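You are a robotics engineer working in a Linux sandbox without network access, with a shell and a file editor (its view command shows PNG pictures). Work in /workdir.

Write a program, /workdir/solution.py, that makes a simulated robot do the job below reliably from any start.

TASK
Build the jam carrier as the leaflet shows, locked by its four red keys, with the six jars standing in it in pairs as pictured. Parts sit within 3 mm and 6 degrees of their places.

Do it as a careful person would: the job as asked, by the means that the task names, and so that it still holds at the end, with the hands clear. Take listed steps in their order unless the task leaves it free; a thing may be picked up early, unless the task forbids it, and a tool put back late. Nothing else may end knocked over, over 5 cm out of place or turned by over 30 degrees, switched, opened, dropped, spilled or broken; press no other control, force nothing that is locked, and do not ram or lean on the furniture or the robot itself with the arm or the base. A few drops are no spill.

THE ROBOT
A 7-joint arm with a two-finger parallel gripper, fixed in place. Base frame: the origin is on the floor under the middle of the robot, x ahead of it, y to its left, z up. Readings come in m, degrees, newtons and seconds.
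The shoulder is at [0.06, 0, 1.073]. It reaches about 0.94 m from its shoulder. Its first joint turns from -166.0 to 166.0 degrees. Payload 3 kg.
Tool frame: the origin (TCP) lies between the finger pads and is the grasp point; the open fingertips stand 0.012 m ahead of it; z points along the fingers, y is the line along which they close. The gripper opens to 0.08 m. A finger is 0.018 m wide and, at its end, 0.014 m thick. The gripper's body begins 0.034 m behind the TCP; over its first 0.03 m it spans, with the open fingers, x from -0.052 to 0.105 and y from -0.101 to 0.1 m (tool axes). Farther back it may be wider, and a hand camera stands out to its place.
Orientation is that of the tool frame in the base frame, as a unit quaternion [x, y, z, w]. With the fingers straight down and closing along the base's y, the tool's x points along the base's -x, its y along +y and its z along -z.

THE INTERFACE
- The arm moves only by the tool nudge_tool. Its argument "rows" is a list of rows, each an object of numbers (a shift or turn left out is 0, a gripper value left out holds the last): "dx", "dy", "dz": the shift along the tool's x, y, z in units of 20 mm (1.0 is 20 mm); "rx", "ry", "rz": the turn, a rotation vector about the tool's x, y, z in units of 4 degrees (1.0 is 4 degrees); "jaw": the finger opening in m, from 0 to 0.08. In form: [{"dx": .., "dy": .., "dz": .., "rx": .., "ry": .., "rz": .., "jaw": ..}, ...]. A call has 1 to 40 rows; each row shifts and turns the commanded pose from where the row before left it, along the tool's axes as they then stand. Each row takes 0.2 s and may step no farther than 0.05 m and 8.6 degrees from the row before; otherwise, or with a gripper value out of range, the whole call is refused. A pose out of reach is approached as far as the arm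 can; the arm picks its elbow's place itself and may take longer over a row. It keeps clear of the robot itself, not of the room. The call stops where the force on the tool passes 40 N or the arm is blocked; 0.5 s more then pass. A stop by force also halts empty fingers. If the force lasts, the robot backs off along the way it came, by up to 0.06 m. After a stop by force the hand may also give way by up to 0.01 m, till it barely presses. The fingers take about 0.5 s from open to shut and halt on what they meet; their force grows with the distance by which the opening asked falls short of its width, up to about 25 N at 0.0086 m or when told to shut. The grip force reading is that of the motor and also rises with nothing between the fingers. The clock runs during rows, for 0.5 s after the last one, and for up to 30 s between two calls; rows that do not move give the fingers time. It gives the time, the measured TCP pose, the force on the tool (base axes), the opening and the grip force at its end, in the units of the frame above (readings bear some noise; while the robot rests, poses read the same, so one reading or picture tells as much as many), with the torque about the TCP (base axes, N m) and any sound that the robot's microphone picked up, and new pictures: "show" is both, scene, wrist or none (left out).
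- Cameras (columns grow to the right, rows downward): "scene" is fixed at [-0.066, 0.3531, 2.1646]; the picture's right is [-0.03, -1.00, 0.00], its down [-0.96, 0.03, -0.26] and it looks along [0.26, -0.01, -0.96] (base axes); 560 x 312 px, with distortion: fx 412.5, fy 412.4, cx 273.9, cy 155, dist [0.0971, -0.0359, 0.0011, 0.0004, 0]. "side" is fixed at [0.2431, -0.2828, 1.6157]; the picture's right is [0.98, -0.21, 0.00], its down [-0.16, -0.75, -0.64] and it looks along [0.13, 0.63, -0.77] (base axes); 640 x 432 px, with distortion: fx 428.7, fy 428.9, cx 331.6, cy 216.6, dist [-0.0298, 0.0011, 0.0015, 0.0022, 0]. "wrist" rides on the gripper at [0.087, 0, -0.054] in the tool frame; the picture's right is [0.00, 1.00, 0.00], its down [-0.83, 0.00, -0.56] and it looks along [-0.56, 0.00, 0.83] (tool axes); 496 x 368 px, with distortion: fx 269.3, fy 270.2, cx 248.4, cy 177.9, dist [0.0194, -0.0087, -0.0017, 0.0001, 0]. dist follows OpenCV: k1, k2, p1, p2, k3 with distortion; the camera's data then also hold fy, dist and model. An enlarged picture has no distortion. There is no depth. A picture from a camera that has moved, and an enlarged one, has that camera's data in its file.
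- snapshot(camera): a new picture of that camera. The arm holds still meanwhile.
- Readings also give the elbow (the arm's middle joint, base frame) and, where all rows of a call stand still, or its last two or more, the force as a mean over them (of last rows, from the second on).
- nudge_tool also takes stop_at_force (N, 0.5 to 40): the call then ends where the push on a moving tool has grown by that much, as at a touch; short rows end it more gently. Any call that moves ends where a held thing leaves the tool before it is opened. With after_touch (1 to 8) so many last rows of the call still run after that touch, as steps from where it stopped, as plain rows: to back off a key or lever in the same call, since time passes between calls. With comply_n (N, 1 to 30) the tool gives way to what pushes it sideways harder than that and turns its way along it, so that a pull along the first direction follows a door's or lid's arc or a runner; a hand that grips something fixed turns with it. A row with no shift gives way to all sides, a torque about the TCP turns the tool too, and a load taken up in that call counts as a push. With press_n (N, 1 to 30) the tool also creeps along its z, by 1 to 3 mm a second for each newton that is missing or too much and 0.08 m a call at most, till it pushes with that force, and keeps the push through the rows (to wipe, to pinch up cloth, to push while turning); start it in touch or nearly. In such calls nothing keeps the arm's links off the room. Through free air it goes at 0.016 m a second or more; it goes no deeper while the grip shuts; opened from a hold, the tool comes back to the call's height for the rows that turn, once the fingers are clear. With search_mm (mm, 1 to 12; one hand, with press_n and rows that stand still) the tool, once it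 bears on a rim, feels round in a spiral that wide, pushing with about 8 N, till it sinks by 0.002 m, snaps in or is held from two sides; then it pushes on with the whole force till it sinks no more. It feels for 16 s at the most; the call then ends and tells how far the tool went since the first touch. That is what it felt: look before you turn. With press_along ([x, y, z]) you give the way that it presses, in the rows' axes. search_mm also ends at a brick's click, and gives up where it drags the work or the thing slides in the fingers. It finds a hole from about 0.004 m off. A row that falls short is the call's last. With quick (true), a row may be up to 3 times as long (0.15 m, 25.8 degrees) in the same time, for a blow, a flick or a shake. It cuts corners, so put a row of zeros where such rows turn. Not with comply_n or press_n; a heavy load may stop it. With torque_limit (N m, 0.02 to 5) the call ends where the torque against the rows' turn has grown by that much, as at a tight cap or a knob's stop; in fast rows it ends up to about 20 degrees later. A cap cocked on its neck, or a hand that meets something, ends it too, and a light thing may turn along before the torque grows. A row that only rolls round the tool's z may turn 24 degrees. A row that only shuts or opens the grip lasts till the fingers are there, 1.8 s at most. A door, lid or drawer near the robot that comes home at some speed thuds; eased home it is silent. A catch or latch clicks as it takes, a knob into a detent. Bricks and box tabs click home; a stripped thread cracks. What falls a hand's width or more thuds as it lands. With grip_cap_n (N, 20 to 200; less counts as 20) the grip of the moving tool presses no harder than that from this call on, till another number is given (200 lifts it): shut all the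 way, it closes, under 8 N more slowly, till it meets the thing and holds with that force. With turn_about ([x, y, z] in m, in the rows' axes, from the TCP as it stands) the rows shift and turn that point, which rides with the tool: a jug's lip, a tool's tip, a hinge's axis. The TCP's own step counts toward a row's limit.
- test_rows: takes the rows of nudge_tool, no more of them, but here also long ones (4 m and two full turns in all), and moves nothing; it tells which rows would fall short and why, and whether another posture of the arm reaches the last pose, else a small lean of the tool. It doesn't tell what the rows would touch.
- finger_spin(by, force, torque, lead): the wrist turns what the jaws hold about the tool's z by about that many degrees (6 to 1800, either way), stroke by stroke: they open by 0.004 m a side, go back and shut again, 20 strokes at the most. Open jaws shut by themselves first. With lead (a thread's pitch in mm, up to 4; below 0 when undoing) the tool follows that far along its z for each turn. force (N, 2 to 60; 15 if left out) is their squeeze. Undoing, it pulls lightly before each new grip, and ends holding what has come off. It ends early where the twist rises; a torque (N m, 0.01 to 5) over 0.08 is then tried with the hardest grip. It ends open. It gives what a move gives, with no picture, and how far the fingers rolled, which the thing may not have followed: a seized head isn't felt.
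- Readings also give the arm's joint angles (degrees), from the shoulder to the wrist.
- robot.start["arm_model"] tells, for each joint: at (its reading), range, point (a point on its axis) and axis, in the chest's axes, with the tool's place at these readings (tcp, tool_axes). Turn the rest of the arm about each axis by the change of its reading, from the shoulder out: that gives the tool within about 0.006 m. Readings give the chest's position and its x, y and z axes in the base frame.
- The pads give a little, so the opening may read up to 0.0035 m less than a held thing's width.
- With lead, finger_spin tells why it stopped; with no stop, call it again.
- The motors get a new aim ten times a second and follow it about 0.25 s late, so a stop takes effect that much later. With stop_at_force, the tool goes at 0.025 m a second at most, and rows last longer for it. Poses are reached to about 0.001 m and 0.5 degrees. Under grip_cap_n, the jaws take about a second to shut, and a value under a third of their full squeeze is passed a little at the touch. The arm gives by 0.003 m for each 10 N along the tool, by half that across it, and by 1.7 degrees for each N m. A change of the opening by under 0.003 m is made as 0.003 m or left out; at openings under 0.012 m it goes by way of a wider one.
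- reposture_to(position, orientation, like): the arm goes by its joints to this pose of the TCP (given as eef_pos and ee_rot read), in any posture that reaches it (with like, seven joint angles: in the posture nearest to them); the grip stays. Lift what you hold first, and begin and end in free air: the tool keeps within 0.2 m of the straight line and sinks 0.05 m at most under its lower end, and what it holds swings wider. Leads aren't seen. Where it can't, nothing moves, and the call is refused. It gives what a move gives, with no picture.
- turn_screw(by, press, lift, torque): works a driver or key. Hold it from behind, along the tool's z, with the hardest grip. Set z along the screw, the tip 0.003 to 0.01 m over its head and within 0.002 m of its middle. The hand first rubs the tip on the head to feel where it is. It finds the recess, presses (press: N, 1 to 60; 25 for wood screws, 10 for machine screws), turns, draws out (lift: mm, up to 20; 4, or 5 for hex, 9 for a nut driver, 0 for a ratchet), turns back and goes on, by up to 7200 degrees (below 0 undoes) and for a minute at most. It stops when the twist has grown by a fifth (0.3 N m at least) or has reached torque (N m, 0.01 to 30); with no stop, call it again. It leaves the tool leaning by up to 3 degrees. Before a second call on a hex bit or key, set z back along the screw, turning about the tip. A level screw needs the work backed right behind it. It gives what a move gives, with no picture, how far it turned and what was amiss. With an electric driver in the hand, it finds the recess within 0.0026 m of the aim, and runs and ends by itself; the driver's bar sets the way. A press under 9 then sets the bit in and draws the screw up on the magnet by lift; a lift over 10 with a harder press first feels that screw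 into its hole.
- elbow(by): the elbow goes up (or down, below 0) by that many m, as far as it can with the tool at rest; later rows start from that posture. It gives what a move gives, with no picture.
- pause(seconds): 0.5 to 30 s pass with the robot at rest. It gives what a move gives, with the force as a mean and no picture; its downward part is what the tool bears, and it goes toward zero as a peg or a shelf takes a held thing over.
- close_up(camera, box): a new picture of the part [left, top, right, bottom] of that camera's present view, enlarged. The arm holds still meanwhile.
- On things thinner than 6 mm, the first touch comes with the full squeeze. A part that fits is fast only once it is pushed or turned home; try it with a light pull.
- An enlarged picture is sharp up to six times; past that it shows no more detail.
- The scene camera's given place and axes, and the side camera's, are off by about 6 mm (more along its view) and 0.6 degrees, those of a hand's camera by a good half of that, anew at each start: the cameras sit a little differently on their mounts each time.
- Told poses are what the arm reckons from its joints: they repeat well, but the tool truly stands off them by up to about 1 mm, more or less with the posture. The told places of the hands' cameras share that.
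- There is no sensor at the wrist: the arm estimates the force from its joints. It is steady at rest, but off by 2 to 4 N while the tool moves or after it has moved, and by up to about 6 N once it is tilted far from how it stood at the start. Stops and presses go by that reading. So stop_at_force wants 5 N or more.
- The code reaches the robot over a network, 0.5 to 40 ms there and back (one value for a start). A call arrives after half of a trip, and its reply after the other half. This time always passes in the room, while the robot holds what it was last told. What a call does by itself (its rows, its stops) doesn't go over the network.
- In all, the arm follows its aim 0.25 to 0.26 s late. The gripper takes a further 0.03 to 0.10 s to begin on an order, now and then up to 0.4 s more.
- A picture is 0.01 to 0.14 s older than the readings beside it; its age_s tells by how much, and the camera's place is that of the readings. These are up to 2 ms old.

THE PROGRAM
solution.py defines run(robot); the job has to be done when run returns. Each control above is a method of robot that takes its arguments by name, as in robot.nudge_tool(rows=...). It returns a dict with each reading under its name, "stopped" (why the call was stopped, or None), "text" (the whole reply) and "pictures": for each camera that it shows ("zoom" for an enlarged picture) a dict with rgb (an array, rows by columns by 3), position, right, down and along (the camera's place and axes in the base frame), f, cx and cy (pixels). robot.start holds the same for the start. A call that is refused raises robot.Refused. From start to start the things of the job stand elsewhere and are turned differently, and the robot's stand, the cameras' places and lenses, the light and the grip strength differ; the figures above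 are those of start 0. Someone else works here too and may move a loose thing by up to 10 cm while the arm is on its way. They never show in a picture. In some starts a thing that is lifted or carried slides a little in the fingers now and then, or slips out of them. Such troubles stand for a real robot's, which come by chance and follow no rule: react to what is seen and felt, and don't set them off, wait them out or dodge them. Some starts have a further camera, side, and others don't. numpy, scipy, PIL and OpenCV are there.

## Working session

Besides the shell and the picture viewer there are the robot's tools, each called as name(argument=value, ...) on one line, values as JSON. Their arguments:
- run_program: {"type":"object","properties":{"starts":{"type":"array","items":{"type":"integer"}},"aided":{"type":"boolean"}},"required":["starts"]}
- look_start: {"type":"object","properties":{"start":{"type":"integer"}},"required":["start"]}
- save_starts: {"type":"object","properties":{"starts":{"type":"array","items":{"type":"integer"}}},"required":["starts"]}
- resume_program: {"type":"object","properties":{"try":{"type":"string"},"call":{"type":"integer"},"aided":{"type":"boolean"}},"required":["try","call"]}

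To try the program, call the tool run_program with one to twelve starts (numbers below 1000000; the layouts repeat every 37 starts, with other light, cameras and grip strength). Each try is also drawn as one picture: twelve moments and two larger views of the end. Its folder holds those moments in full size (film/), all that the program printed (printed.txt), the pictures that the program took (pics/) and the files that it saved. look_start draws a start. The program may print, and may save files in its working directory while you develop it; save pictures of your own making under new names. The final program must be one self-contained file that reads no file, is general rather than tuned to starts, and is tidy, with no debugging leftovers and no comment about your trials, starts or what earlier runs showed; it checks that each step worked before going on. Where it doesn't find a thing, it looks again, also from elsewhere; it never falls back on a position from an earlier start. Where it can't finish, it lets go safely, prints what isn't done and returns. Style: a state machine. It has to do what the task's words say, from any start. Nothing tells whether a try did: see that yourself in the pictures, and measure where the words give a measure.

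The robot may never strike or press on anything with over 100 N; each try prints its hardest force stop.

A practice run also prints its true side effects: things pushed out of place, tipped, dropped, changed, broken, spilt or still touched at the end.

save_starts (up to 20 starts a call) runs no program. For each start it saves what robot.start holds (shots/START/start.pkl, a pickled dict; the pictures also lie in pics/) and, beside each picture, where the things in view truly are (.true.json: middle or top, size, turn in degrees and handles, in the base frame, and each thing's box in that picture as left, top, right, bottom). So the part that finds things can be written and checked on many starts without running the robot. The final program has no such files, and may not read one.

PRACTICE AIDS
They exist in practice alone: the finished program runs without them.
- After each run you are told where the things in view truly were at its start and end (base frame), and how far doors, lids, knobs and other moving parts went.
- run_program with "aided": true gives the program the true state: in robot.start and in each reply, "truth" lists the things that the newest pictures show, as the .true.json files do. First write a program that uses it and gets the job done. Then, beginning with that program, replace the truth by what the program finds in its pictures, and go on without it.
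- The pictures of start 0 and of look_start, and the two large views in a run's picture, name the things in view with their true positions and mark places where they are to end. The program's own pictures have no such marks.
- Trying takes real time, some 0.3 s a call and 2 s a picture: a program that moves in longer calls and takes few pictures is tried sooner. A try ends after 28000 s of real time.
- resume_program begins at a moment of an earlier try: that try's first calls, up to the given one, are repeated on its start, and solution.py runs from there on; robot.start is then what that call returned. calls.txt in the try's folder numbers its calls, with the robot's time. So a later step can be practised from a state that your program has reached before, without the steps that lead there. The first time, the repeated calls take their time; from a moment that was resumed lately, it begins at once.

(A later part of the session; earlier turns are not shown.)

```bash
cd /workdir && cat exp/devtail.py && cat tools/st.py tools/tr.sh && sed -n 1,60p tools/bench.py
```

```text
# ================================================================ development only
import resource, pickle, base64, sys, time, traceback, zlib
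from PIL import Image as _Image
np.set_printoptions(precision=1, suppress=True, linewidth=220)
_LOG = []
_D = dict(calls=0, pics=0, last=None, clock=0)
def log(*a):
    with open('log.txt', 'a') as f: f.write(' '.join(' '.join(str(x) for x in a).split(' ') if a[0] == 'PRINT' else ' '.join(str(x) for x in a).split()).replace('[ ', '[').replace(' ]', ']') + '\n')
_print = print
def print(*a):
    log('PRINT', *a); _print(*a)
class _Robot:
    def __init__(s, r): s.r = r; s.start = r.start; s.Refused = r.Refused
    def __getattr__(s, n):
        f = getattr(s.r, n)
        def g(**k):
            _D['calls'] += 1
            try: r = f(**k)
            except s.Refused as e: log('   REFUSED', n, str(e)[:300], k.get('like')); raise
            r = r; _D['last'] = r; _D['clock'] = r.get('clock') or _D['clock']
            if r.get('stopped'): log('   STOP', n, r['stopped'], '|', r['text'][:300].replace('\n', ' '))
            snd = [l for l in r['text'].split('\n') if 'sound' in l.lower() or 'hear' in l.lower()]
            if snd: log('   SOUND', snd)
            return r
        return g
_NAMES = {id(v): k for k, v in list(globals().items()) if isinstance(v, Shape)}
_pic = Arm.picture
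def _picture(self, *a, **k):
    p = _pic(self, *a, **k); _D['pics'] += 1; p.n = _D['pics']; p.drawn = []
    pickle.dump(dict(rgb=p.rgb.clip(0, 255).round().astype(np.uint8), f=p.f, c=p.c, tool=p.tool, camera=p.camera, gap=self.gap, grey=self.grey, truth=_D['last'].get('truth')), open('p%03d.pkl' % p.n, 'wb'))
    return p
Arm.picture = _picture
_fit = Fit.__init__
def _fit_init(self, shape, guess, pictures, slack, *a, **k):
    _fit(self, shape, guess, pictures, slack, *a, **k)
    who = sys._getframe(1).f_code.co_name
    if who not in ('fit', 'calibrate'):
        log('   fit', who, _NAMES.get(id(shape), 'group'), [getattr(p, 'n', 0) for p in pictures], 'six', self.six, 'sup %.2f n %d' % (self.support, self.seen))
        with open('fits.pkl', 'ab') as f:
            pickle.dump(dict(who=who, shape=_NAMES.get(id(shape)) or [(_NAMES[id(s)], T) for s, T in shape.bodies], guess=guess, pose=self.pose, slack=slack, frame=self.frame, colour=self.colour,
                             pics=[getattr(p, 'n', 0) for p in pictures], others=[(_NAMES[id(s)], T) for s, T in self.others]), f)
Fit.__init__ = _fit_init
_mv = Arm.move
def _move(self, *poses, **k):
    ok = _mv(self, *poses, **k)
    if poses and (not ok or not k.get('free', True) or k.get('feel')):
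        d = (self.tool[:3, 3] - poses[-1][:3, 3]); job = _D['job']
        R = job.world.floor.pose[:3, :3] if job.world.floor else np.eye(3)
        extra = ''
        if job.held is not None and job.move.step: extra = 'part-seat %s' % six_of(shift(*-job.move.seat[:3,3]) @ job.in_carrier() @ inv(pose(job.move.seat[:3,:3])))
        log('   move', sys._getframe(1).f_code.co_name, ok, 'err', d @ R, 'ang %.2f' % apart(self.tool, poses[-1])[1], 'F', self.force @ R, 'gap %.1f' % self.gap, extra)
    return ok
Arm.move = _move
_open = Arm.open
def _open2(self, gap):
    _open(self, gap)
    if gap == 0: log('   closed %.1f' % self.gap, 'F', self.force)
Arm.open = _open2
_sb = Job.see_bar
def _sb2(self, pictures):
    ok = _sb(self, pictures); b = self.world.bar
    log('   RESULT bar', ok, None if b.seat is None else apply(b.seat, BAR.middle)); return ok
Job.see_bar = _sb2
_seated = Job.seated
def _seated2(self, thing, seat, fit, *a):
    ok = _seated(self, thing, seat, fit, *a)
    M = shift(*apply(seat, thing.shape.middle))
    log('   RESULT', thing.kind.name, ok, six_of(inv(M) @ inv(self.world.floor.pose) @ fit.pose @ inv(seat) @ M), 'sup %.2f n %d' % (fit.support, fit.seen))
    return ok
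Job.seated = _seated2
_tinit = Trouble.__init__
def _tinit2(self, m, lost=None): _tinit(self, m, lost); log('   TROUBLE', m[:150], 'call', _D['calls'], 'pic', _D['pics'])
Trouble.__init__ = _tinit2
_expect = Job.expect
def _expect2(self, T, within, points=None):
    P = self.move.thing.shape.corners if points is None else points
    log('   expect %.1f of %.1f' % (np.linalg.norm(apply(self.in_carrier(), P) - apply(T, P), axis=1).max(), within), six_of(shift(*-T[:3,3]) @ self.in_carrier() @ inv(pose(T[:3,:3])))); return _expect(self, T, within, points)
_rec = recognise
def recognise(kind, pictures, known, middle, radius, fallen=False, hints=()):
    T = _rec(kind, pictures, known, middle, radius, fallen, hints)
    if fallen:
        log('   FOUND', kind.name, [p.n for p in pictures], None if T is None else (apply(T, kind.shape.middle), 'up', T[2, :3].round(2)))
        with open('recs.pkl', 'ab') as f: pickle.dump(dict(kind=kind.name, pics=[p.n for p in pictures], known=[(_NAMES[id(s)], P, c) for s, P, c in known], middle=middle, radius=radius, T=T, hints=hints), f)
    return T
Job.expect = _expect2
def _dump(job):
    kinds = {v.name: v for v in list(globals().values()) + JARS if isinstance(v, Kind)}
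    w = job.world
    return dict(v2=1, table=w.table, outline=w.outline, things=[(t.kind.name, t.pose, t.seat) for t in w.things], mount=job.arm.mount, grey=job.arm.grey, aim=job.arm.aim, jaw=job.arm.jaw,
                left=[job._all.index(s) for s in job.steps], may_drag=job.may_drag, calls=_D['calls'], pics=_D['pics'], start={k: v for k, v in _D['start'].items() if k in ('arm_model', 'chest axes', 'chest position')},
                cams={n: {k: (v if k != 'rgb' else v.shape) for k, v in c.items()} for n, c in _D['start']['pictures'].items()})
def _load(robot, d):
    kinds = {v.name: v for v in list(globals().values()) + JARS if isinstance(v, Kind)}
    robot.start = dict(robot.start, **d['start'])
    robot.start['pictures'] = {n: dict(c, rgb=np.zeros(c['rgb'], np.uint8)) for n, c in d['cams'].items()}
    job = Job(robot); w = job.world; w.table, w.outline = d['table'], d['outline']
    for n, T, seat in d['things']:
        t = Thing(kinds[n], T); t.seat = seat; w.things.append(t)
    w.floor = w.of(CARRIER_FLOOR)[0]
    job.arm.mount, job.arm.grey, job.arm.aim, job.arm.jaw, job.may_drag = d['mount'], d['grey'], d['aim'], d['jaw'], d['may_drag']
    job._all = list(job.steps); job.steps = [job._all[k] for k in (d['left'] if 'v2' in d else [k - 2 * (k > 16) for k in d['left'] if k not in (15, 16)])]
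    _D['calls'], _D['pics'] = d['calls'], d['pics']
    return job
def _wrap(name):
    f = getattr(Job, name)
    def g(self):
        if name == 'choose':
            pickle.dump(_dump(self), open('state_%04d.pkl' % _D['calls'], 'wb'))
            if STOP_LEFT is not None and len(self.steps) <= STOP_LEFT: log('dev stop'); return None
        t = time.process_time(); m = self.move
        log('==', name, (m.thing.kind.name if m and name != 'choose' else 'left %d' % len(self.steps)), 'call', _D['calls'], 't', _D['clock'], 'cpu %.0f' % t, 'mb', resource.getrusage(0).ru_maxrss >> 10, 'q', self.arm.joints.round())
        return f(self)
    g.__name__ = name
    setattr(Job, name, g)
for _n in STATES:
    if hasattr(Job, _n): _wrap(_n)
def run(robot):
    robot = _Robot(robot)
    try:
        if RESUME:
            job = _load(robot, min([pickle.loads(zlib.decompress(base64.b64decode(r))) for r in RESUME], key=lambda d: np.linalg.norm(d['aim'][:3, 3] - 1000 * np.array(robot.start['eef_pos'])))); first = job.choose
        else:
            job = Job(robot); job._all = list(job.steps); first = job.survey
        _D['job'] = job; _D['start'] = robot.start
        job.run(first)
    except Exception:
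        print(traceback.format_exc()[-1200:])
    pickle.dump(_dump(job), open('state_end.pkl', 'wb'))
    _print('steps left', len(job.steps), 'troubles', open('log.txt').read().count('TROUBLE'))
"""offline: job from a saved state"""
import sys; sys.path.insert(0,'/workdir/tools')
from show import *
KN={v.name:v for v in list(vars(core).values())+JARS if isinstance(v,Kind)}
def state(path):
    d=load(path); w=World(d['table']); w.outline=d['outline']
    for n,T,seat in d['things']:
        t=Thing(KN[n],T); t.seat=seat; w.things.append(t)
    w.floor=(w.of(CARRIER_FLOOR) or [None])[0]
    kin=Kinematics(d['start']); steps=leaflet_steps()
    return d,w,kin,Planner(w,kin),[steps[k] for k in (d['left'] if 'v2' in d else [k-2*(k>16) for k in d['left'] if k not in (15,16)])]
#!/bin/bash
# tr.sh RUNDIR : troubles only
grep -E "TROUBLE|STOP|REFUSED|SOUND|PRINT|INJECT|FOUND" $1/log.txt | sed 's/ q \[.*//; s/the commanded pose.*//; s/the force on the tool/F/' | cut -c1-${2:-140} | uniq | head -${3:-40}
"""bench.py [filter]: re-runs the recorded searches for fallen things against the known answer"""
import sys; sys.path.insert(0,'/workdir/tools')
from st import *
def recs(d):
    out=[]; f=open(f'{d}/recs.pkl','rb')
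    while True:
        try: out.append(pickle.load(f))
        except EOFError: return out
CASES=eval(open('/workdir/exp/cases.txt').read())
def cases(flt=''):
    for d,lo,hi,truth in CASES:
        if flt not in d: continue
        for r in recs('runs/'+d):
            if lo<=r['pics'][0]<=hi and r['radius']<300 and r['kind']==truth[0] : yield d,r,np.array(truth[1:])
def args(d,r):
    P=[getpic('runs/'+d,n) for n in r['pics']]
    return KN[r['kind']],P,[(getattr(core,n),T,c) for n,T,c in r['known']],r['middle'],r['radius']
if __name__=='__main__':
    good=n=0; T0=time.time()
    for d,r,truth in list(cases(sys.argv[1] if len(sys.argv)>1 else ''))[int(sys.argv[2]) if len(sys.argv)>2 else 0::2 if len(sys.argv)>2 else 1]:
        a=args(d,r); t=time.time(); T=core.recognise(*a,fallen=True)
        e=None if T is None else np.linalg.norm(apply(T,a[0].shape.middle)-truth); n+=1; good+=e is not None and e<3.5
        print(d,r['pics'],'R',r['radius'],'off %.0f'%np.linalg.norm((r['middle']-truth)[:2]),'->',None if e is None else round(e,1),'%.1fs'%(time.time()-t),flush=True)
    print(good,'of',n,'%.0fs'%(time.time()-T0))
```

```bash
cd /workdir && grep -n "call 692" runs/029_start38/log.txt | head -3; L=$(grep -n "call 692" runs/029_start38/log.txt | head -1 | cut -d: -f1); sed -n "$((L-22)),$((L+30))p" runs/029_start38/log.txt | cut -c1-170
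```

```text
605:TROUBLE the carrier is not where it was call 692 pic 208
606:== recover tomato jar call 692 t 1029.6 cpu 243 mb 316 q [97. 41. -57. 103. 7. 63. 109.]
FOUND tomato jar [198, 199] (array([810.6, 211.7, 765.8]), 'up', array([-1., 0., 0.]))
FOUND tomato jar [200, 201] (array([810.5, 212.6, 765.9]), 'up', array([-1., -0., 0.]))
fit see_carrier group [202, 203] six [-0.8 0.1 -0.2 0. 0.1 -0.1] sup 0.80 n 810
== choose left 3 call 669 t 1002.7 cpu 241 mb 316 q [26. -3. 14. 136. 1. 47. -48.]
== locate tomato jar call 669 t 1002.7 cpu 242 mb 316 q [26. -3. 14. 136. 1. 47. -48.]
fit sight JAR [205] six [-0.4 -0.1 -1.5 -0. 0.4 -0.5] sup 0.63 n 283
fit sight JAR [205] six [0.3 -0.2 0.7 -0. 0.5 -0.1] sup 0.60 n 164
fit sight JAR [205, 206] six [-0.4 -0.4 -2.8 -0.2 0. 0.6] sup 0.66 n 579
fit sight JAR [205, 206] six [0.4 0.1 1.9 0. 0.3 0.4] sup 0.69 n 285
== grip tomato jar call 675 t 1009.5 cpu 242 mb 316 q [33. 62. -8. 72. -69. 56. -54.]
move grip True err [0.2 0.2 -0.6] ang 0.34 F [1. -0.7 2.3] gap 59.0
closed 44.7 F [0.3 -1.1 2.1]
== lift tomato jar call 677 t 1012.6 cpu 242 mb 316 q [33. 66. -8. 70. -69. 56. -53.]
move lift True err [-0. 0.4 -0.4] ang 0.15 F [1.9 -0.4 -0.1] gap 44.7 part-seat [395.3 23.4 33.3 111.4 -41.2 -116.9]
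== carry tomato jar call 678 t 1014.9 cpu 242 mb 316 q [34. 61. -8. 73. -69. 56. -54.]
fit see_held JAR [207] six [1.9 -0.1 -0.3 0.3 -0.3 -0.2] sup 0.71 n 297
== bring tomato jar call 679 t 1014.9 cpu 242 mb 316 q [34. 61. -8. 73. -69. 56. -54.]
== stand_jar tomato jar call 691 t 1029.6 cpu 243 mb 316 q [97. 41. -57. 103. 7. 63. 109.]
fit see_held JAR [208] six [0.7 0. 0.6 0.1 -0.8 -0.] sup 0.37 n 193
fit see_held JAR [208] six [-3. 0.1 -5. -0.1 -1.1 0.1] sup 0.37 n 194
fit see_held JAR [208] six [-2.6 0. 2.8 -0.1 39.6 0.1] sup 0.61 n 237
fit see_carrier group [208] six [1. -3. 0.7 -0. -0. -0.9] sup 0.21 n 101
TROUBLE the carrier is not where it was call 692 pic 208
== recover tomato jar call 692 t 1029.6 cpu 243 mb 316 q [97. 41. -57. 103. 7. 63. 109.]
move back_off True err [0.4 -0.6 -0.6] ang 0.49 F [0.7 -0.7 -2.9] gap 44.5 part-seat [-37.8 22.4 142.2 19.7 34.1 0.1]
== search tomato jar call 694 t 1032.4 cpu 243 mb 316 q [98. 39. -58. 101. 5. 68. 109.]
FOUND carrier [209, 210, 211] None
FOUND carrier [209, 210, 211, 212, 213, 214, 215, 216] (array([54.7, 906.6, 911.6]), 'up', array([0.2, -0.6, 0.8]))
fit see_carrier group [] six [0. 0. 0. 0. 0. 0.] sup 0.00 n 0
TROUBLE the carrier is not where it was call 721 pic 216
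== recover tomato jar call 721 t 1073.8 cpu 263 mb 316 q [22. -8. -18. 111. -2. 91. 2.]
move back_off True err [0.1 0.3 -0.9] ang 0.11 F [-1. -0.2 -1.9] gap 44.5 part-seat [-154.1 -971.2 -347.8 73.5 83.2 24.5]
== put_away tomato jar call 723 t 1088.0 cpu 263 mb 316 q [22. -7. -18. 106. -2. 95. 2.]
== bring tomato jar call 723 t 1088.0 cpu 264 mb 316 q [22. -7. -18. 106. -2. 95. 2.]
== set_down tomato jar call 724 t 1094.0 cpu 264 mb 316 q [37. 42. 1. 97. -28. 48. -61.]
fit see_held JAR [217] six [1.4 0.3 0.1 -0.1 -0.3 0.3] sup 0.59 n 239
fit see_held JAR [217] six [1.4 0.3 0. -0.1 -0.3 0.2] sup 0.59 n 241
fit see_held JAR [217] six [1.4 0.3 0. -0.1 -0.3 0.3] sup 0.59 n 239
move set_down True err [0.7 0.8 0.3] ang 0.23 F [-0.3 0.5 -2.1] gap 44.5
== release tomato jar call 727 t 1097.4 cpu 264 mb 316 q [39. 47. -1. 95. -29. 45. -60.]
== verify tomato jar call 731 t 1100.6 cpu 264 mb 316 q [38. 36. 1. 98. -27. 53. -64.]
FOUND tomato jar [219, 220] (array([628.2, 335.1, 765.6]), 'up', array([-1., 0., 0.]))
fit sight JAR [218] six [0.6 0.1 -1. 0.1 0.3 0.6] sup 0.68 n 195
== choose left 3 call 736 t 1108.7 cpu 281 mb 316 q [26. 15. -1. 122. 10. 38. -54.]
TROUBLE no way is found to bring the tomato jar to its place call 736 pic 220
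== recover left 3 call 736 t 1108.7 cpu 282 mb 316 q [26. 15. -1. 122. 10. 38. -54.]
move back_off True err [0.1 0.1 0.3] ang 0.11 F [1.1 -2.1 -0.4] gap 80.0
== search left 3 call 738 t 1128.2 cpu 282 mb 316 q [25. 11. -1. 121. 9. 42. -54.]
FOUND carrier [221, 222, 223, 224, 225] (array([348.1, 335.9, 786.6]), 'up', array([0., -0., 1.]))
== search left 3 call 749 t 1143.7 cpu 290 mb 316 q [30. -8. -26. 111. -3. 90. 3.]
FOUND tomato jar [226, 227, 228] (array([627.4, 335. , 764.5]), 'up', array([-0.9, 0.4, 0.]))
FOUND tomato jar [229, 230] (array([628.4, 335.2, 765.2]), 'up', array([-1., -0., 0.]))
fit see_carrier group [231, 232] six [2.7 4.6 0.1 -0. 0.1 2.] sup 0.21 n 781
```

```bash
cd /workdir && cat src/c_arm.py | sed -n 1,280p
```

```text
# ---------------------------------------------------------------- the arm

DOWN = pose(np.diag([-1.0, 1.0, -1.0]))
CAMERA = shift(86.7, 0, -53.8) @ spin(Y, -34.2) @ spin(Z, 90)


class Trouble(Exception):
    """A step has not gone as it should; `lost` is a thing that has to be found again."""

    def __init__(self, message, lost=None):
        super().__init__(message)
        self.lost = lost


class Kinematics:
    def __init__(self, start):
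        model = start['arm_model']
        chest = pose(np.array(start['chest axes']).T, np.array(start['chest position']) * 1000)
        self.at, self.range = np.array(model['at']), np.array(model['range'])
        self.points = apply(chest, np.array(model['point']) * 1000)
        self.axes = unit(np.array(model['axis']) @ chest[:3, :3].T)
        self.tool = chest @ pose(Rotation.from_matrix(np.array(model['tool_axes']).T).as_matrix(), np.array(model['tcp']) * 1000)
        self.shoulder = self.points[0]

    def forward(self, q):
        """For rows of joint angles: the tool's poses, and the points and axes of the joints."""
        turns = Rotation.from_rotvec((np.radians(q - self.at)[..., None] * self.axes).reshape(-1, 3))
        links = np.tile(np.eye(4), (len(q), 7, 1, 1))
        links[..., :3, :3] = turns.as_matrix().reshape(len(q), 7, 3, 3)
        links[..., :3, 3] = self.points - (links[..., :3, :3] @ self.points[..., None])[..., 0]
        for k in range(1, 7):
            links[:, k] = links[:, k - 1] @ links[:, k]
        points = (links[..., :3, :3] @ self.points[..., None])[..., 0] + links[..., :3, 3]
        return links[:, 6] @ self.tool, points, (links[..., :3, :3] @ self.axes[..., None])[..., 0]

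    def solve(self, poses):
        """Joint angles for some tool poses, and the degrees each has to spare (below 0: out of reach).

        The elbow stays up and the wrist unflipped unless a joint comes near its limit.
        """
        poses = np.array(poses)
        q, spare = self.settle(poses, self._guess(poses, 0.0))
        for swivel, flipped in ((30, False), (-30, False), (55, False), (-55, False), (40, True), (-40, True)):
            tight = np.flatnonzero((q[:, 3] > 42) & ((spare < 4) & (q[:, 5] < 0) if flipped else spare < 12))
            if len(tight):
                other, more = self.settle(poses[tight], self._guess(poses[tight], swivel, flipped))
                more -= abs(swivel) / 20
                better = more > spare[tight]
                q[tight[better]], spare[tight[better]] = other[better], more[better]
        return q, spare

    def leading_to(self, poses, q):
        """Like solve, but in postures from which the arm can go straight on to the joint angles q."""
        own, spare = self.solve(poses)
        odd = np.abs(own - q)[:, 4:].max(1) > 50
        if odd.any():
            own[odd], spare[odd] = self.settle(np.array(poses)[odd], q[odd])
        return own, np.where(np.abs(own - q)[:, 4:].max(1) > 50, -1, spare)

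    def _guess(self, poses, swivel, flipped=False):
        wrist = poses[:, :3, 3] - 200 * poses[:, :3, 2] - self.shoulder
        bend = (-np.copysign(145, swivel), 25) if flipped else (0, 55)
        q = np.tile([0.0, 15, swivel, 110, *bend, 0], (len(poses), 1))
        q[:, 0] = heading(wrist.T) - swivel
        twist = self.forward(q)[0][:, :3, :3].transpose(0, 2, 1) @ poses[:, :3, :3]
        roll = np.degrees(np.arctan2(twist[:, 1, 0] - twist[:, 0, 1], twist[:, 0, 0] + twist[:, 1, 1]))
        q[:, 6] = roll * np.sign(self.axes[6] @ self.tool[:3, 2])
        return q

    def settle(self, poses, q):
        """Like solve, but from given joint angles and keeping the elbow's swivel."""
        poses, q = np.array(poses), np.array(q, float)
        swivel, middle = q[:, 2].copy(), self.range[6].mean()
        for _ in range(24):
            tool, points, axes = self.forward(q)
            turn = Rotation.from_matrix(poses[:, :3, :3] @ tool[:, :3, :3].transpose(0, 2, 1)).as_rotvec()
            error = np.c_[(poses - tool)[:, :3, 3] / 300, turn, np.radians(swivel - q[:, 2])]
            J = np.concatenate([np.cross(axes, tool[:, None, :3, 3] - points) / 300, axes,
                                np.broadcast_to(np.eye(7)[2][:, None], (len(q), 7, 1))], 2)
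            step = np.degrees(np.linalg.solve(J @ J.transpose(0, 2, 1) + 1e-3 * np.eye(7), J @ error[..., None])[..., 0])
            q += step * np.minimum(1, 25 / np.abs(step).max(1, keepdims=True).clip(1e-9))
            q[:, 3] = q[:, 3].clip(28, 179)
        q[:, 4], q[:, 6] = wrap(q[:, 4]), middle + wrap(q[:, 6] - middle)
        spare = np.minimum(q - self.range[:, 0], self.range[:, 1] - q).min(1)
        spare = np.minimum(spare, q[:, 3] - 30)
        return q, np.where(np.abs(error[:, :6]).max(1) < 0.003, spare, -99.0)


@functools.lru_cache
def hand_blocks(gap):
    """The empty hand as boxes: their frames in the tool's frame, and their half sizes."""
    def block(x0, x1, y0, y1, z0, z1):
        return shift((x0 + x1) / 2, (y0 + y1) / 2, (z0 + z1) / 2), np.array([x1 - x0, y1 - y0, z1 - z0]) / 2

    blocks = [block(-21, 21, -102, 102, -50, -34), block(-30, 30, -102, 102, -102, -50),
              block(-52, -28, -19, 19, -87, -45), block(-45, 45, -45, 45, -240, -102), block(-35, 35, -95, 0, -175, -110),
              block(-12, 12, 0, 102, -118, -102), (CAMERA @ shift(0, 0, -6), np.array([14.0, 14.0, 16.0])),
              (shift(56, 0, -79) @ spin(Y, -22), np.array([38.0, 8.0, 8.0]))]
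    for turn in (spin(Z, 0), spin(Z, 180)):
        for x, y0, y1, z0, z1 in ((9, 0, 14, -7, 12), (10.5, 6, 21, -16, -7), (10.5, 11, 27, -34, -16)):
            frame, half = block(-x, x, gap / 2 + y0, gap / 2 + y1, z0, z1)
            blocks.append((turn @ frame, half))
    return np.array([frame for frame, _ in blocks]), np.array([half for _, half in blocks])


def blocks_of(gap, load):
    """The hand as boxes, with one more for a load that is given as its shape and its pose in the hand."""
    frames, halves = hand_blocks(round(gap))
    if load is None:
        return frames, halves
    shape, within = load
    return np.vstack([frames, [within @ shift(*shape.middle)]]), np.vstack([halves, (shape.high - shape.low) / 2])


def box_distance(points, half):
    d = np.abs(points) - half
    return np.linalg.norm(d.clip(0), axis=-1) + d.max(-1).clip(None, 0)


class Obstacles:
    """The table and the things on it, to be kept clear of."""
    FAR = 30.0

    def __init__(self, bodies, table):
        self.table = table
        points = np.vstack([np.empty((0, 3))] + [apply(T, shape.cloud) for shape, T in bodies])
        self.points = points[points[:, 2] > table + 4].astype(np.float32)

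    def clearance(self, tool, gap, load=None):
        """How near the hand and its load come to anything."""
        frames, halves = blocks_of(gap, load)
        frames = tool @ frames
        extents = (np.abs(frames[:, :3, :3]) @ halves[..., None])[..., 0]
        lows, highs = frames[:, :3, 3] - extents, frames[:, :3, 3] + extents
        least = min(self.FAR, lows[:, 2].min() - self.table)
        points = self._within(self.points, lows.min(0) - least, highs.max(0) + least) if least > 0 else []
        for frame, half, low, high in zip(frames, halves, lows, highs) if len(points) else ():
            near = self._within(points, low - max(least, 0), high + max(least, 0))
            if len(near):
                least = min(least, box_distance(apply(inv(frame), near), half).min())
        return least

    def arm_clearance(self, joints):
        """How near the wrist and the forearm come to anything."""
        balls = np.linspace(joints[5], joints[3], 6)[:4]
        near = self._within(self.points, balls.min(0) - 100, balls.max(0) + 100)
        least = np.linalg.norm(near[::3, None] - balls, axis=2).min() if len(near) else np.inf
        return min(least, balls[:, 2].min() - self.table) - 70

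    @staticmethod
    def _within(points, low, high):
        for k in (2, 0, 1):
            points = points[(points[:, k] > low[k]) & (points[:, k] < high[k])]
        return points


class Relief:
    """A map of how high the things stand, widened by a safe margin, to tell how low the loaded hand can pass."""
    CELL, HALF, MARGIN = 10.0, 160, 25.0

    def __init__(self, obstacles, gap, load):
        heights = np.full((2 * self.HALF,) * 2, obstacles.table, np.float32)
        np.maximum.at(heights, self._cells(obstacles.points), obstacles.points[:, 2])
        self.heights = cv2.dilate(heights, np.uint8(np.hypot(*np.mgrid[-3:4, -3:4]) < 3.7)) + self.MARGIN
        self.points = np.vstack([apply(frame, list(itertools.product(*[np.linspace(-h, h, int(h / 14) + 2) for h in half])))
                                 for frame, half in zip(*blocks_of(gap, load))])

    def _cells(self, points):
        return tuple(np.clip(points[..., k] / self.CELL + self.HALF, 0, 2 * self.HALF - 1).astype(int) for k in (0, 1))

    def lowest(self, tool, offsets=np.zeros(3)):
        """The least height for the tool in this pose, or for each of some level offsets from it."""
        points = apply(tool, self.points).astype(np.float32)
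        return tool[2, 3] + (self.heights[self._cells(points + np.float32(offsets)[..., None, :])] - points[:, 2]).max(-1)


class Arm:
    """Moves the tool through poses and takes pictures."""

    def __init__(self, robot):
        self.robot = robot
        self.kinematics = Kinematics(robot.start)
        self.mount, self.grey = CAMERA, (0.0, 0.0)
        self._read(robot.start)
        self.aim, self.drift, self.jaw = self.tool, 0.5, self.gap

    def _read(self, reply):
        self.tool = pose(Rotation.from_quat(reply['ee_rot']).as_matrix(), np.array(reply['eef_pos']) * 1000)
        self.joints, self.gap = np.array(reply['joint angles']), reply['finger_gap'] * 1000
        self.force, self.stopped = np.array(reply['wrist_force']), reply['stopped']
        return reply

    def _row(self, step):
        row = dict(zip(('dx', 'dy', 'dz', 'rx', 'ry', 'rz'), (six_of(step) / (20, 20, 20, 4, 4, 4)).tolist()))
        return dict(row, jaw=float(np.clip(self.jaw, 0, 80)) / 1000)

    def move(self, *poses, speed=200.0, feel=None, free=True, **options):
        """Goes straight from pose to pose; tells whether it got to the end.

        With `feel` it stops at a push of so many newtons. `free` says that nothing should bear on the tool.
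        """
        path = [self.aim]
        for goal in poses:
            start = path[-1]
            distance, angle = apart(start, goal)
            count = int(max(distance / speed, angle / min(38.0, 0.5 * speed + 3)) * 5) + 1
            path += [between(start, goal, (k + 1) / count) for k in range(count)]
        if feel:
            options.update(stop_at_force=float(feel))
        for first in range(0, len(path) - 1, 40):
            part = path[first:first + 41]
            self._read(self.robot.nudge_tool(rows=[self._row(inv(a) @ b) for a, b in zip(part, part[1:])], **options))
            self.aim = part[-1]
            distance, angle = apart(self.aim, self.tool)
            if self.stopped or distance > 12 or angle > 5:
                self.aim, self.drift = self.tool, 0.5
                return False
        if free and poses:
            trust = 1.0 if apart(self.aim, self.tool)[0] > 2.5 else self.drift ** 2 / (self.drift ** 2 + 0.3 ** 2)
            self.aim = between(self.aim, self.tool, trust)
            self.drift = 0.3 if trust == 1.0 else max(self.drift * np.sqrt(1 - trust), 0.13)
        return True

    def wipe(self, way, force):
        """Goes level by some way while pressing down."""
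        self.move(shifted(self.aim, way), speed=25, free=False, press_n=float(force), press_along=(-self.aim[2, :3]).tolist())
        self.aim, self.drift = self.tool, 0.5

    def follow(self, sweep, goal):
        """Goes to a goal by way of some joint angles, which are kept to where the posture matters."""
        across, done = self.kinematics.forward(sweep)[0], 0
        if not self._close_in(across[0]):
            return False
        if abs(sweep[-1, 2] - sweep[0, 2]) > 25 or np.abs(sweep[:, 4]).max() > 75:
            for stop in range(1, len(sweep)):
                onward = sweep[done:stop + 2]
                straight = self.kinematics.forward(np.linspace(onward[0], onward[-1], len(onward)))[0]
                if stop + 1 == len(sweep) or np.abs(straight - across[done:stop + 2])[:, :3, 3].max() > 7 \
                        or (np.abs(onward[-1] - onward[0]) > (35, 35, 40, 50, 80, 70, 130)).any():
                    done = stop if self._repose(across[stop], sweep[stop]) else done
                    if self.stopped:
                        return False
        return self.move(*across[:done:-2][::-1]) and self._close_in(goal)

    def _close_in(self, T):
        return apart(self.aim, T)[0] < 1 or self.move(T, speed=110)

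    def _repose(self, T, joints):
        """Goes to a pose by the joints; tells whether the robot has taken that order."""
        try:
            self._read(self.robot.reposture_to(position=(T[:3, 3] / 1000).tolist(), like=joints.tolist(),
                                               orientation=Rotation.from_matrix(T[:3, :3]).as_quat().tolist()))
        except self.robot.Refused:
            return False
        self.aim, self.drift = self.tool, 0.5
        return True

    def open(self, gap):
        self.jaw = gap
        self._read(self.robot.nudge_tool(rows=[self._row(np.eye(4))]))

    def picture(self, points=None, most=5.0):
        """A picture from the hand camera, enlarged as far as it still shows these points."""
        whole = self.robot.start['pictures']['wrist']
        size = np.array(whole['rgb'].shape[1::-1])
        data = None
        if points is not None:
            seen = apply(inv(self.tool @ self.mount), points)
            pixels = np.clip(seen[:, :2] / seen[:, 2:].clip(1) * whole['f'] + (whole['cx'], whole['cy']), 0, size)
            share = max(np.max((np.ptp(pixels, axis=0) + 16) / size), 1 / most)
            if share < 0.8:
                corner = np.clip((pixels.min(0) + pixels.max(0) - share * size) / 2, 0, size - share * size)
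                window = np.r_[corner, corner + share * size].tolist()
                data = self.robot.close_up(camera='wrist', box=window)['pictures']['zoom']
        if data is None:
            data = self.robot.snapshot(camera='wrist')['pictures']['wrist']
        return Picture(data, self.tool, self.mount, fingers(self.tool, self.gap), self.grey)
```

```bash
cd /workdir && cat tools/show.py | head -70; python tools/show.py runs/029_start38 207 208 209 210 211 221 c3
```

```text
"""show.py RUNDIR n1 n2 ... : pictures with the last fits drawn (cyan) ; suffix r = raw"""
import sys; sys.path.insert(0,'/workdir/tools')
from dev import *
def getpic(d,n):
    r=load(f'{d}/p{n:03d}.pkl'); p=Picture(dict(rgb=r['rgb'],f=r['f'][0],fy=r['f'][1],cx=r['c'][0],cy=r['c'][1]),r['tool'],inv(r['tool'])@r['camera'],fingers(r['tool'],r['gap']),r['grey'])
    p.rgb=r['rgb'].astype(np.float32); p.truth=r.get('truth'); p.gap=r['gap']; return p
def getfits(d):
    out=[]; f=open(f'{d}/fits.pkl','rb')
    while True:
        try: x=pickle.load(f)
        except EOFError: return out
        x['shape']=getattr(core,x['shape']) if isinstance(x['shape'],str) else Group([(getattr(core,n),T) for n,T in x['shape']])
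        x['others']=[(getattr(core,n),T) for n,T in x['others']]; out.append(x)
if __name__=='__main__':
    ims=[];labs=[]; cols=3; sc=1
    for a in sys.argv[1:]:
        if a.startswith('runs'): d=a; F=getfits(d) if os.path.exists(d+'/fits.pkl') else []; continue
        if a.startswith('c'): cols=int(a[1:]); continue
        if a.startswith('x'): sc=float(a[1:]); continue
        n=int(a.rstrip('r')); p=getpic(d,n); im=cv2.resize(p.rgb.astype(np.uint8),None,fx=sc,fy=sc,interpolation=cv2.INTER_CUBIC)
        for x in F if not a.endswith('r') else ():
            if n in x['pics'] and (n==x['pics'][-1] or x['who'] in('measure','see_carrier','check')):
                e=Edges(p,x['shape'],x['pose'],x['others'],spacing=5.0)
                for q in e.pixels: cv2.circle(im,tuple(((q+0.5)*sc*16-8).astype(int)),11,(0,255,255) if x['who']=='see_carrier' else (255,0,255) if x['colour']!='red' else (255,255,0),-1,cv2.LINE_AA,4)
        ims.append(im[::-1,::-1].copy()); labs.append(f'{d[5:]} {n}')
    mont(ims,'/workdir/pics/m.png',min(cols,len(ims)),labels=labs)
```

View /workdir/pics/m.png

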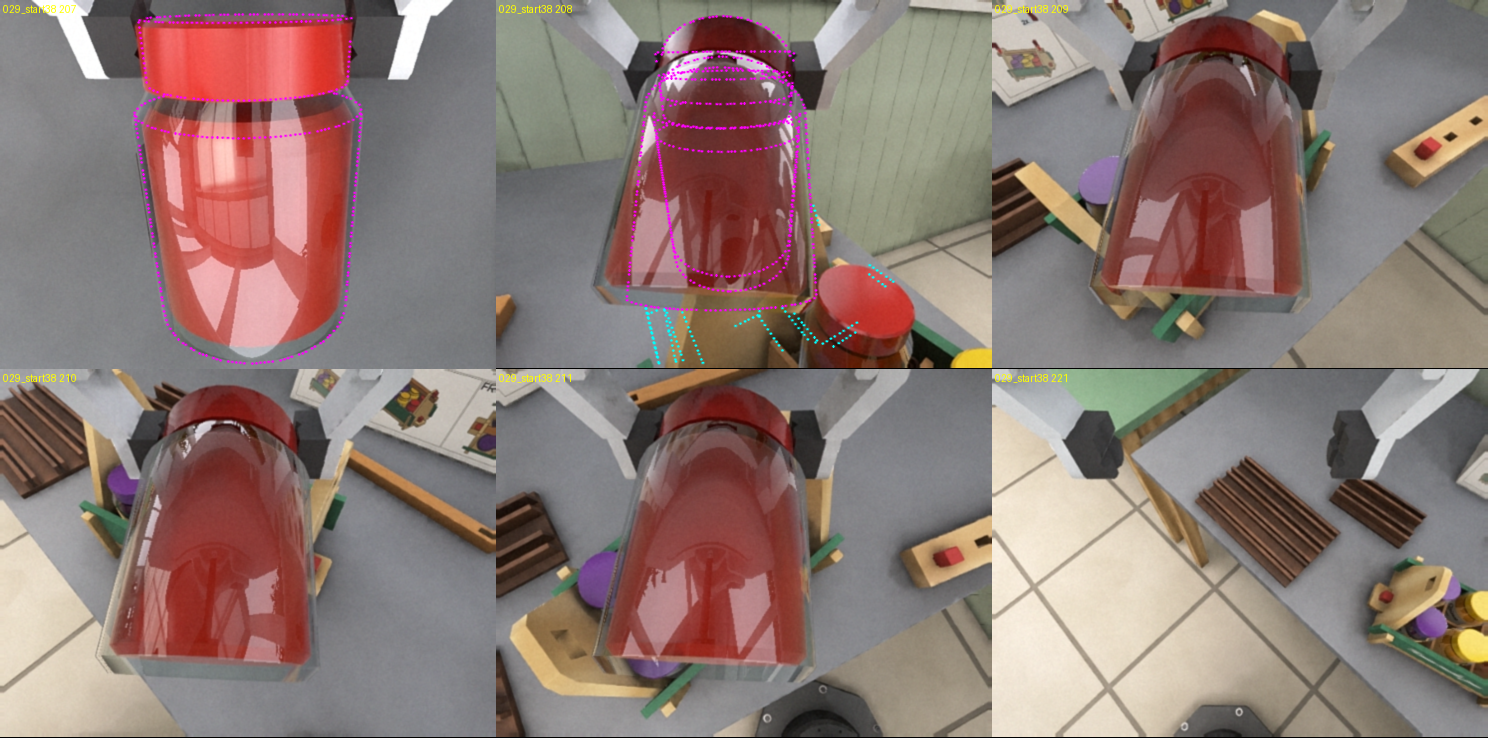

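```bash
cd /workdir && L=$(grep -n "INJECT" runs/029_start45/log.txt | head -1 | cut -d: -f1); sed -n "$((L-2)),\$p" runs/029_start45/log.txt | grep -v "^fit sight\|^fit see_held" | sed 's/ cpu [0-9]* mb [0-9]*//' | cut -c1-190 | head -90
```

```text
move lift True err [0.4 -0.6 -0.4] ang 0.13 F [-0.8 0.6 -2.5] gap 44.6 part-seat [34.9 282.3 9.7 -0.7 1. 114.4]
closed 0.0 F [0.1 -3.1 -0.1]
INJECT quince jar tipped
TROUBLE let go on purpose call 397 pic 128
== recover quince jar call 397 t 557.8 q [8. 50. 9. 75. 39. 84. -130.]
move back_off True err [-0.2 -0.2 0.3] ang 0.20 F [3. 1.1 -0.2] gap 49.5
== search quince jar call 400 t 561.5 q [8. 44. 8. 74. 40. 90. -125.]
fit measure LID [129, 130, 131] six [1.1 -0.6 -0.7 0.1 0.3 -0.] sup 0.09 n 16
fit measure LID [129, 130, 131] six [1. -4.6 -2.5 -0. 2.5 -0.] sup 0.10 n 21
fit measure LID [129, 130, 131] six [0. 0. 0. 0. 0. 0.] sup 0.00 n 0
FOUND quince jar [129, 130, 131] (array([668.9, 292.3, 765.6]), 'up', array([-1., 0., 0.]))
FOUND quince jar [132, 133] (array([669.7, 293.2, 765.8]), 'up', array([-1., -0., 0.]))
fit see_carrier group [134, 135] six [0.6 -0.2 0.7 0. 0.1 0.] sup 0.70 n 990
== choose left 8 call 416 t 626.7 q [38. -10. -0. 143. 0. 46. -49.]
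== locate quince jar call 416 t 626.7 q [38. -10. -0. 143. 0. 46. -49.]
== grip quince jar call 422 t 635.9 q [18. 50. 1. 84. 30. 60. -130.]
move grip True err [-0.1 -0. -0.] ang 0.16 F [2.1 0.7 1.4] gap 65.7
closed 51.5 F [0.8 -2.3 1.6]
== lift quince jar call 424 t 638.9 q [18. 53. 2. 83. 30. 59. -130.]
move lift True err [-0.1 0.2 -0.7] ang 0.27 F [1.5 1.3 -1.] gap 51.5
== carry quince jar call 425 t 641.0 q [18. 49. 2. 84. 29. 61. -129.]
== bring quince jar call 426 t 641.0 q [18. 49. 2. 84. 29. 61. -129.]
== set_down quince jar call 429 t 648.9 q [25. 56. -10. 75. 55. 95. 37.]
move set_down True err [-0.4 0.5 0.7] ang 0.30 F [2.6 0.9 1.4] gap 51.5
== release quince jar call 432 t 651.8 q [24. 62. -9. 71. 55. 93. 36.]
== verify quince jar call 436 t 655.0 q [25. 51. -12. 76. 54. 98. 40.]
== choose left 8 call 436 t 655.0 q [25. 51. -12. 76. 54. 98. 40.]
== locate quince jar call 436 t 655.0 q [25. 51. -12. 76. 54. 98. 40.]
== grip quince jar call 442 t 664.2 q [44. 34. -13. 107. 12. 39. -45.]
move grip True err [-0.4 0.5 -0.5] ang 0.07 F [0. 0.2 0.4] gap 58.4
closed 44.6 F [0.4 0.1 0.5]
== lift quince jar call 444 t 667.4 q [43. 37. -12. 106. 12. 37. -46.]
move lift True err [0.3 0.2 -0.3] ang 0.06 F [-0.3 0.4 -1.2] gap 44.6 part-seat [-19.2 217.3 11.1 0.1 0.1 28.8]
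== carry quince jar call 445 t 669.5 q [44. 33. -12. 107. 11. 40. -45.]
== bring quince jar call 446 t 669.5 q [44. 33. -12. 107. 11. 40. -45.]
== stand_jar quince jar call 447 t 672.0 q [62. 5. -12. 134. 2. 41. 7.]
fit see_carrier group [146] six [-0.5 -0.5 0.6 -0.1 -0.2 -0.2] sup 0.74 n 456
fit see_carrier group [147] six [-0.3 0.2 0.7 -0.1 -0.2 0.1] sup 0.76 n 450
move go True err [-0. 0.5 0.3] ang 0.17 F [-0.6 1.8 -1.5] gap 44.6 part-seat [0.1 0.4 45.3 -0.1 -0.1 -0.1]
move push True err [0.5 0.6 -0.2] ang 0.17 F [-0.5 1. -0.7] gap 44.6 part-seat [0.7 0.5 3.8 -0.1 -0.1 0.]
expect 0.9 of 5.0 [0.7 0.5 -0.2 -0.1 -0.1 0.]
move go True err [1. 0.2 -0.1] ang 0.17 F [0.8 0.6 -1.4] gap 44.6 part-seat [1.2 0.1 3.9 -0.1 -0.1 0.]
move push True err [0.6 0.1 0.2] ang 0.17 F [0.8 0.2 -0.] gap 44.6 part-seat [0.7 -0.1 0.2 -0.2 -0.1 0.]
expect 0.8 of 4.0 [0.7 -0.1 0.2 -0.2 -0.1 0.]
== release quince jar call 454 t 679.5 q [64. 19. -13. 134. 9. 29. 2.]
== verify quince jar call 458 t 683.0 q [65. 6. -15. 134. 2. 42. 7.]
fit see_carrier group [149, 150, 148] six [-0.3 0.4 0. -0. 0.1 0.1] sup 0.74 n 1016
fit measure LID [149, 150, 148] six [-1.8 -0. 0.4 0.1 -0.6 -0.] sup 0.84 n 196
RESULT quince jar True [1.3 -0.8 0.4 0.2 0.6 -0.] sup 0.84 n 196
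== choose left 7 call 463 t 688.4 q [69. -11. -25. 142. -6. 49. -42.]
== locate quince jar call 463 t 688.4 q [69. -11. -25. 142. -6. 49. -42.]
== grip quince jar call 471 t 699.1 q [-26. 40. 26. 104. -24. 34. -187.]
move grip True err [0. -0.3 -0.6] ang 0.17 F [0.2 1.2 1.2] gap 58.7
closed 44.6 F [-0.1 -0.1 0.7]
== lift quince jar call 473 t 702.2 q [-25. 43. 25. 103. -25. 32. -186.]
move lift True err [0.2 0.6 0.1] ang 0.22 F [-1.7 1.2 -1.8] gap 44.6 part-seat [268.2 388.5 12.6 -0.4 -0. 88.8]
== carry quince jar call 474 t 704.1 q [-26. 39. 27. 104. -24. 35. -187.]
== bring quince jar call 475 t 704.1 q [-26. 39. 27. 104. -24. 35. -187.]
== stand_jar quince jar call 485 t 716.5 q [43. 11. 2. 126. -11. 48. -59.]
fit see_carrier group [155] six [0.4 0.3 0.4 0.4 -0.1 -0.2] sup 0.71 n 434
fit see_carrier group [156] six [-0.3 -0.5 0.3 0.1 -0. 0.] sup 0.78 n 464
move go True err [0.3 -0. 0.3] ang 0.34 F [-1.3 1.6 -1.9] gap 44.6 part-seat [0.1 0.3 45.3 0.2 0.1 -0.2]
move push True err [-0.1 0.1 0.3] ang 0.34 F [0.3 1.6 -0.5] gap 44.6 part-seat [-0.3 0.4 4.3 0.2 0.1 -0.2]
expect 0.7 of 5.0 [-0.3 0.4 0.3 0.2 0.1 -0.2]
move go True err [-0.4 0.4 0.4] ang 0.34 F [0. 1.5 -0.9] gap 44.6 part-seat [-0.5 0.7 4.4 0.2 0.1 -0.2]
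move push True err [-0.2 0.4 0.5] ang 0.34 F [-1.1 1.2 -1.2] gap 44.6 part-seat [-0.4 0.6 0.5 0.2 0.1 -0.2]
expect 1.0 of 4.0 [-0.4 0.6 0.5 0.2 0.1 -0.2]
== release quince jar call 492 t 724.4 q [43. 22. 2. 127. -15. 35. -54.]
== verify quince jar call 496 t 727.6 q [42. 10. 4. 126. -12. 47. -58.]
fit see_carrier group [158, 159, 157] six [0.7 0.1 0.8 0.1 -0.2 0.1] sup 0.75 n 1090
fit measure LID [158, 159, 157] six [-1.1 -0.8 -0.1 0.1 -0.4 -0.] sup 0.85 n 201
RESULT quince jar True [0.2 1.1 -0.1 -0.4 0.3 -0.] sup 0.85 n 201
== choose left 6 call 501 t 735.0 q [41. -6. -4. 138. -0. 48. -46.]
== locate damson jar call 501 t 735.0 q [41. -6. -4. 138. -0. 48. -46.]
== grip damson jar call 507 t 745.5 q [39. 19. -12. 133. 26. 28. 87.]
move grip True err [-0.4 0.1 0.2] ang 0.25 F [0.5 1.1 0.1] gap 59.1
closed 44.2 F [0.5 -0.4 1.3]
== lift damson jar call 509 t 748.6 q [38. 23. -11. 133. 28. 25. 84.]
move lift True err [-0.5 -0.3 0.4] ang 0.24 F [0.7 0.3 -3.6] gap 44.2 part-seat [164.7 180.1 10.6 0. 0.2 37.2]
SOUND ['heard: thud']
closed 0.0 F [1.4 -1.5 -0.7]
INJECT damson jar tipped
TROUBLE let go on purpose call 518 pic 162
== recover damson jar call 518 t 759.5 q [16. 17. -1. 132. 98. 51. 39.]
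move back_off True err [0.1 -0.6 0.3] ang 0.16 F [-0.5 2.1 -0.1] gap 50.2
== search damson jar call 521 t 763.2 q [16. 7. -1. 135. 92. 51. 48.]
fit measure LID [163, 164, 165] six [0.6 -0.6 0. 0. -0.1 0.] sup 0.02 n 65
fit measure LID [163, 164, 165] six [1.2 -0.6 0.7 0.1 -0.1 0.] sup 0.02 n 66
fit measure LID [163, 164, 165] six [-2.9 0.6 -1.6 4.4 2.7 -0.] sup 0.03 n 57
FOUND damson jar [163, 164, 165] (array([566.3, 253.3, 765.3]), 'up', array([-1., 0., 0.]))
```

```bash
cd /workdir && L=$(grep -n "call 521" runs/029_start45/log.txt | head -1 | cut -d: -f1); sed -n "$((L+4)),\$p" runs/029_start45/log.txt | grep -v "^fit sight\|^fit see_held\|^fit measure" | sed 's/ cpu [0-9]* mb [0-9]*//; s/| .*//' | cut -c1-170 | head -52; python tools/show.py runs/029_start45 166r 168r 170r 176r 186r 188 c3
```

```text
FOUND damson jar [163, 164, 165] (array([566.3, 253.3, 765.3]), 'up', array([-1., 0., 0.]))
FOUND damson jar [166, 167] (array([567.3, 253.1, 766.]), 'up', array([-1., -0., 0.]))
fit see_carrier group [168, 169] six [0. 0.3 0.2 0.1 0.1 -0.] sup 0.68 n 873
== choose left 6 call 537 t 824.0 q [36. -10. 2. 143. 0. 47. -49.]
== locate damson jar call 537 t 824.0 q [36. -10. 2. 143. 0. 47. -49.]
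== grip damson jar call 543 t 833.3 q [26. 30. -2. 122. 44. 33. -91.]
move grip True err [-0.4 -0.8 0.5] ang 0.28 F [0.3 1.7 1.4] gap 62.0
closed 51.5 F [0.6 -1.1 1.8]
== lift damson jar call 545 t 836.1 q [25. 33. -1. 121. 46. 31. -93.]
move lift True err [-0.9 -1.4 0.6] ang 0.30 F [-0. 0.4 -2.7] gap 51.5
== carry damson jar call 546 t 838.4 q [25. 28. -2. 123. 43. 33. -89.]
== bring damson jar call 547 t 838.4 q [25. 28. -2. 123. 43. 33. -89.]
== set_down damson jar call 550 t 844.8 q [55. 76. -28. 46. -18. 114. -45.]
STOP nudge_tool stopped in row 2: the arm was blocked (forearm on something outside); the commanded pose is now the measured one 
move go False err [-3.6 2.6 36.5] ang 1.98 F [-5. 1. 0.1] gap 51.5
TROUBLE the hand did not get through: stopped in row 2: the arm was blocked (forearm on something outside); the commanded pose is now the measured one call 552 pic 174
== recover damson jar call 552 t 845.8 q [54. 77. -28. 46. -18. 114. -45.]
move back_off True err [-0.4 -0.3 0.3] ang 0.00 F [-4.1 0.2 0.8] gap 51.5
fit see_carrier group [175, 176] six [-3.1 -4.8 0.5 0.1 -0.2 3.1] sup 0.44 n 835
== carry damson jar call 563 t 860.0 q [54. -10. -16. 143. -4. 47. -45.]
== bring damson jar call 564 t 860.0 q [54. -10. -16. 143. -4. 47. -45.]
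== set_down damson jar call 566 t 864.6 q [53. 76. -24. 47. -22. 114. -44.]
STOP nudge_tool stopped in row 3: the arm was blocked (forearm on something outside); the commanded pose is now the measured one 
move go False err [-3.5 4.6 24.5] ang 1.64 F [-5. 1. 0.6] gap 51.5
TROUBLE the hand did not get through: stopped in row 3: the arm was blocked (forearm on something outside); the commanded pose is now the measured one call 568 pic 178
== recover damson jar call 568 t 865.8 q [52. 80. -23. 40. -22. 116. -44.]
move back_off True err [0.6 -0.6 0.2] ang 0.00 F [-4.8 0.8 -0.3] gap 51.5
== put_away damson jar call 570 t 868.6 q [54. 68. -24. 47. -25. 119. -48.]
== bring damson jar call 570 t 868.6 q [54. 68. -24. 47. -25. 119. -48.]
STOP nudge_tool stopped in row 3: the arm was blocked (forearm on something outside); the commanded pose is now the measured one 
move follow False err [1.3 -0.2 5.] ang 0.69 F [-4.7 0.8 0.] gap 51.5
TROUBLE the arm was stopped on its way: stopped in row 3: the arm was blocked (forearm on something outside); the commanded pose is now the measured one call 571 pic 178
== recover damson jar call 571 t 870.4 q [55. 71. -23. 56. -30. 106. -48.]
move back_off True err [0.4 -0.5 -0.7] ang 0.16 F [-5.4 1.9 1.2] gap 51.5
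fit see_carrier group [179, 180] six [-0. -3.7 1. 0.1 0.1 2.1] sup 0.52 n 852
== carry damson jar call 577 t 880.9 q [72. -12. -33. 144. -9. 47. -41.]
== bring damson jar call 578 t 880.9 q [72. -12. -33. 144. -9. 47. -41.]
== set_down damson jar call 585 t 890.5 q [44. 65. 0. 63. -46. 108. -37.]
move set_down True err [0.1 1. 1.1] ang 0.36 F [-5. 1.9 1.5] gap 51.5
== release damson jar call 588 t 893.5 q [44. 72. -0. 57. -46. 108. -36.]
== verify damson jar call 592 t 896.7 q [45. 60. -1. 64. -46. 112. -40.]
== choose left 6 call 592 t 896.7 q [45. 60. -1. 64. -46. 112. -40.]
== locate damson jar call 592 t 896.7 q [45. 60. -1. 64. -46. 112. -40.]
== grip damson jar call 598 t 904.1 q [8. 32. 22. 114. -32. 36. -98.]
move grip True err [-0.4 0.3 0.9] ang 0.05 F [-0.4 0.4 1.] gap 59.4
closed 44.6 F [0.5 0.3 0.7]
== lift damson jar call 600 t 907.2 q [8. 35. 20. 114. -34. 33. -96.]
move lift True err [-0.5 -0.2 -0.1] ang 0.04 F [-0.4 1. -1.3] gap 44.6 part-seat [110.2 236.3 8.9 -0.2 -0.6 -96.5]
== carry damson jar call 601 t 909.3 q [7. 31. 23. 115. -31. 36. -98.]
== bring damson jar call 602 t 909.3 q [7. 31. 23. 115. -31. 36. -98.]
== stand_jar damson jar call 604 t 914.1 q [-4. 18. 57. 129. -23. 34. -178.]
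fit see_carrier group [188] six [-1. -2.4 0.5 0. -0.1 1.1] sup 0.19 n 341
```

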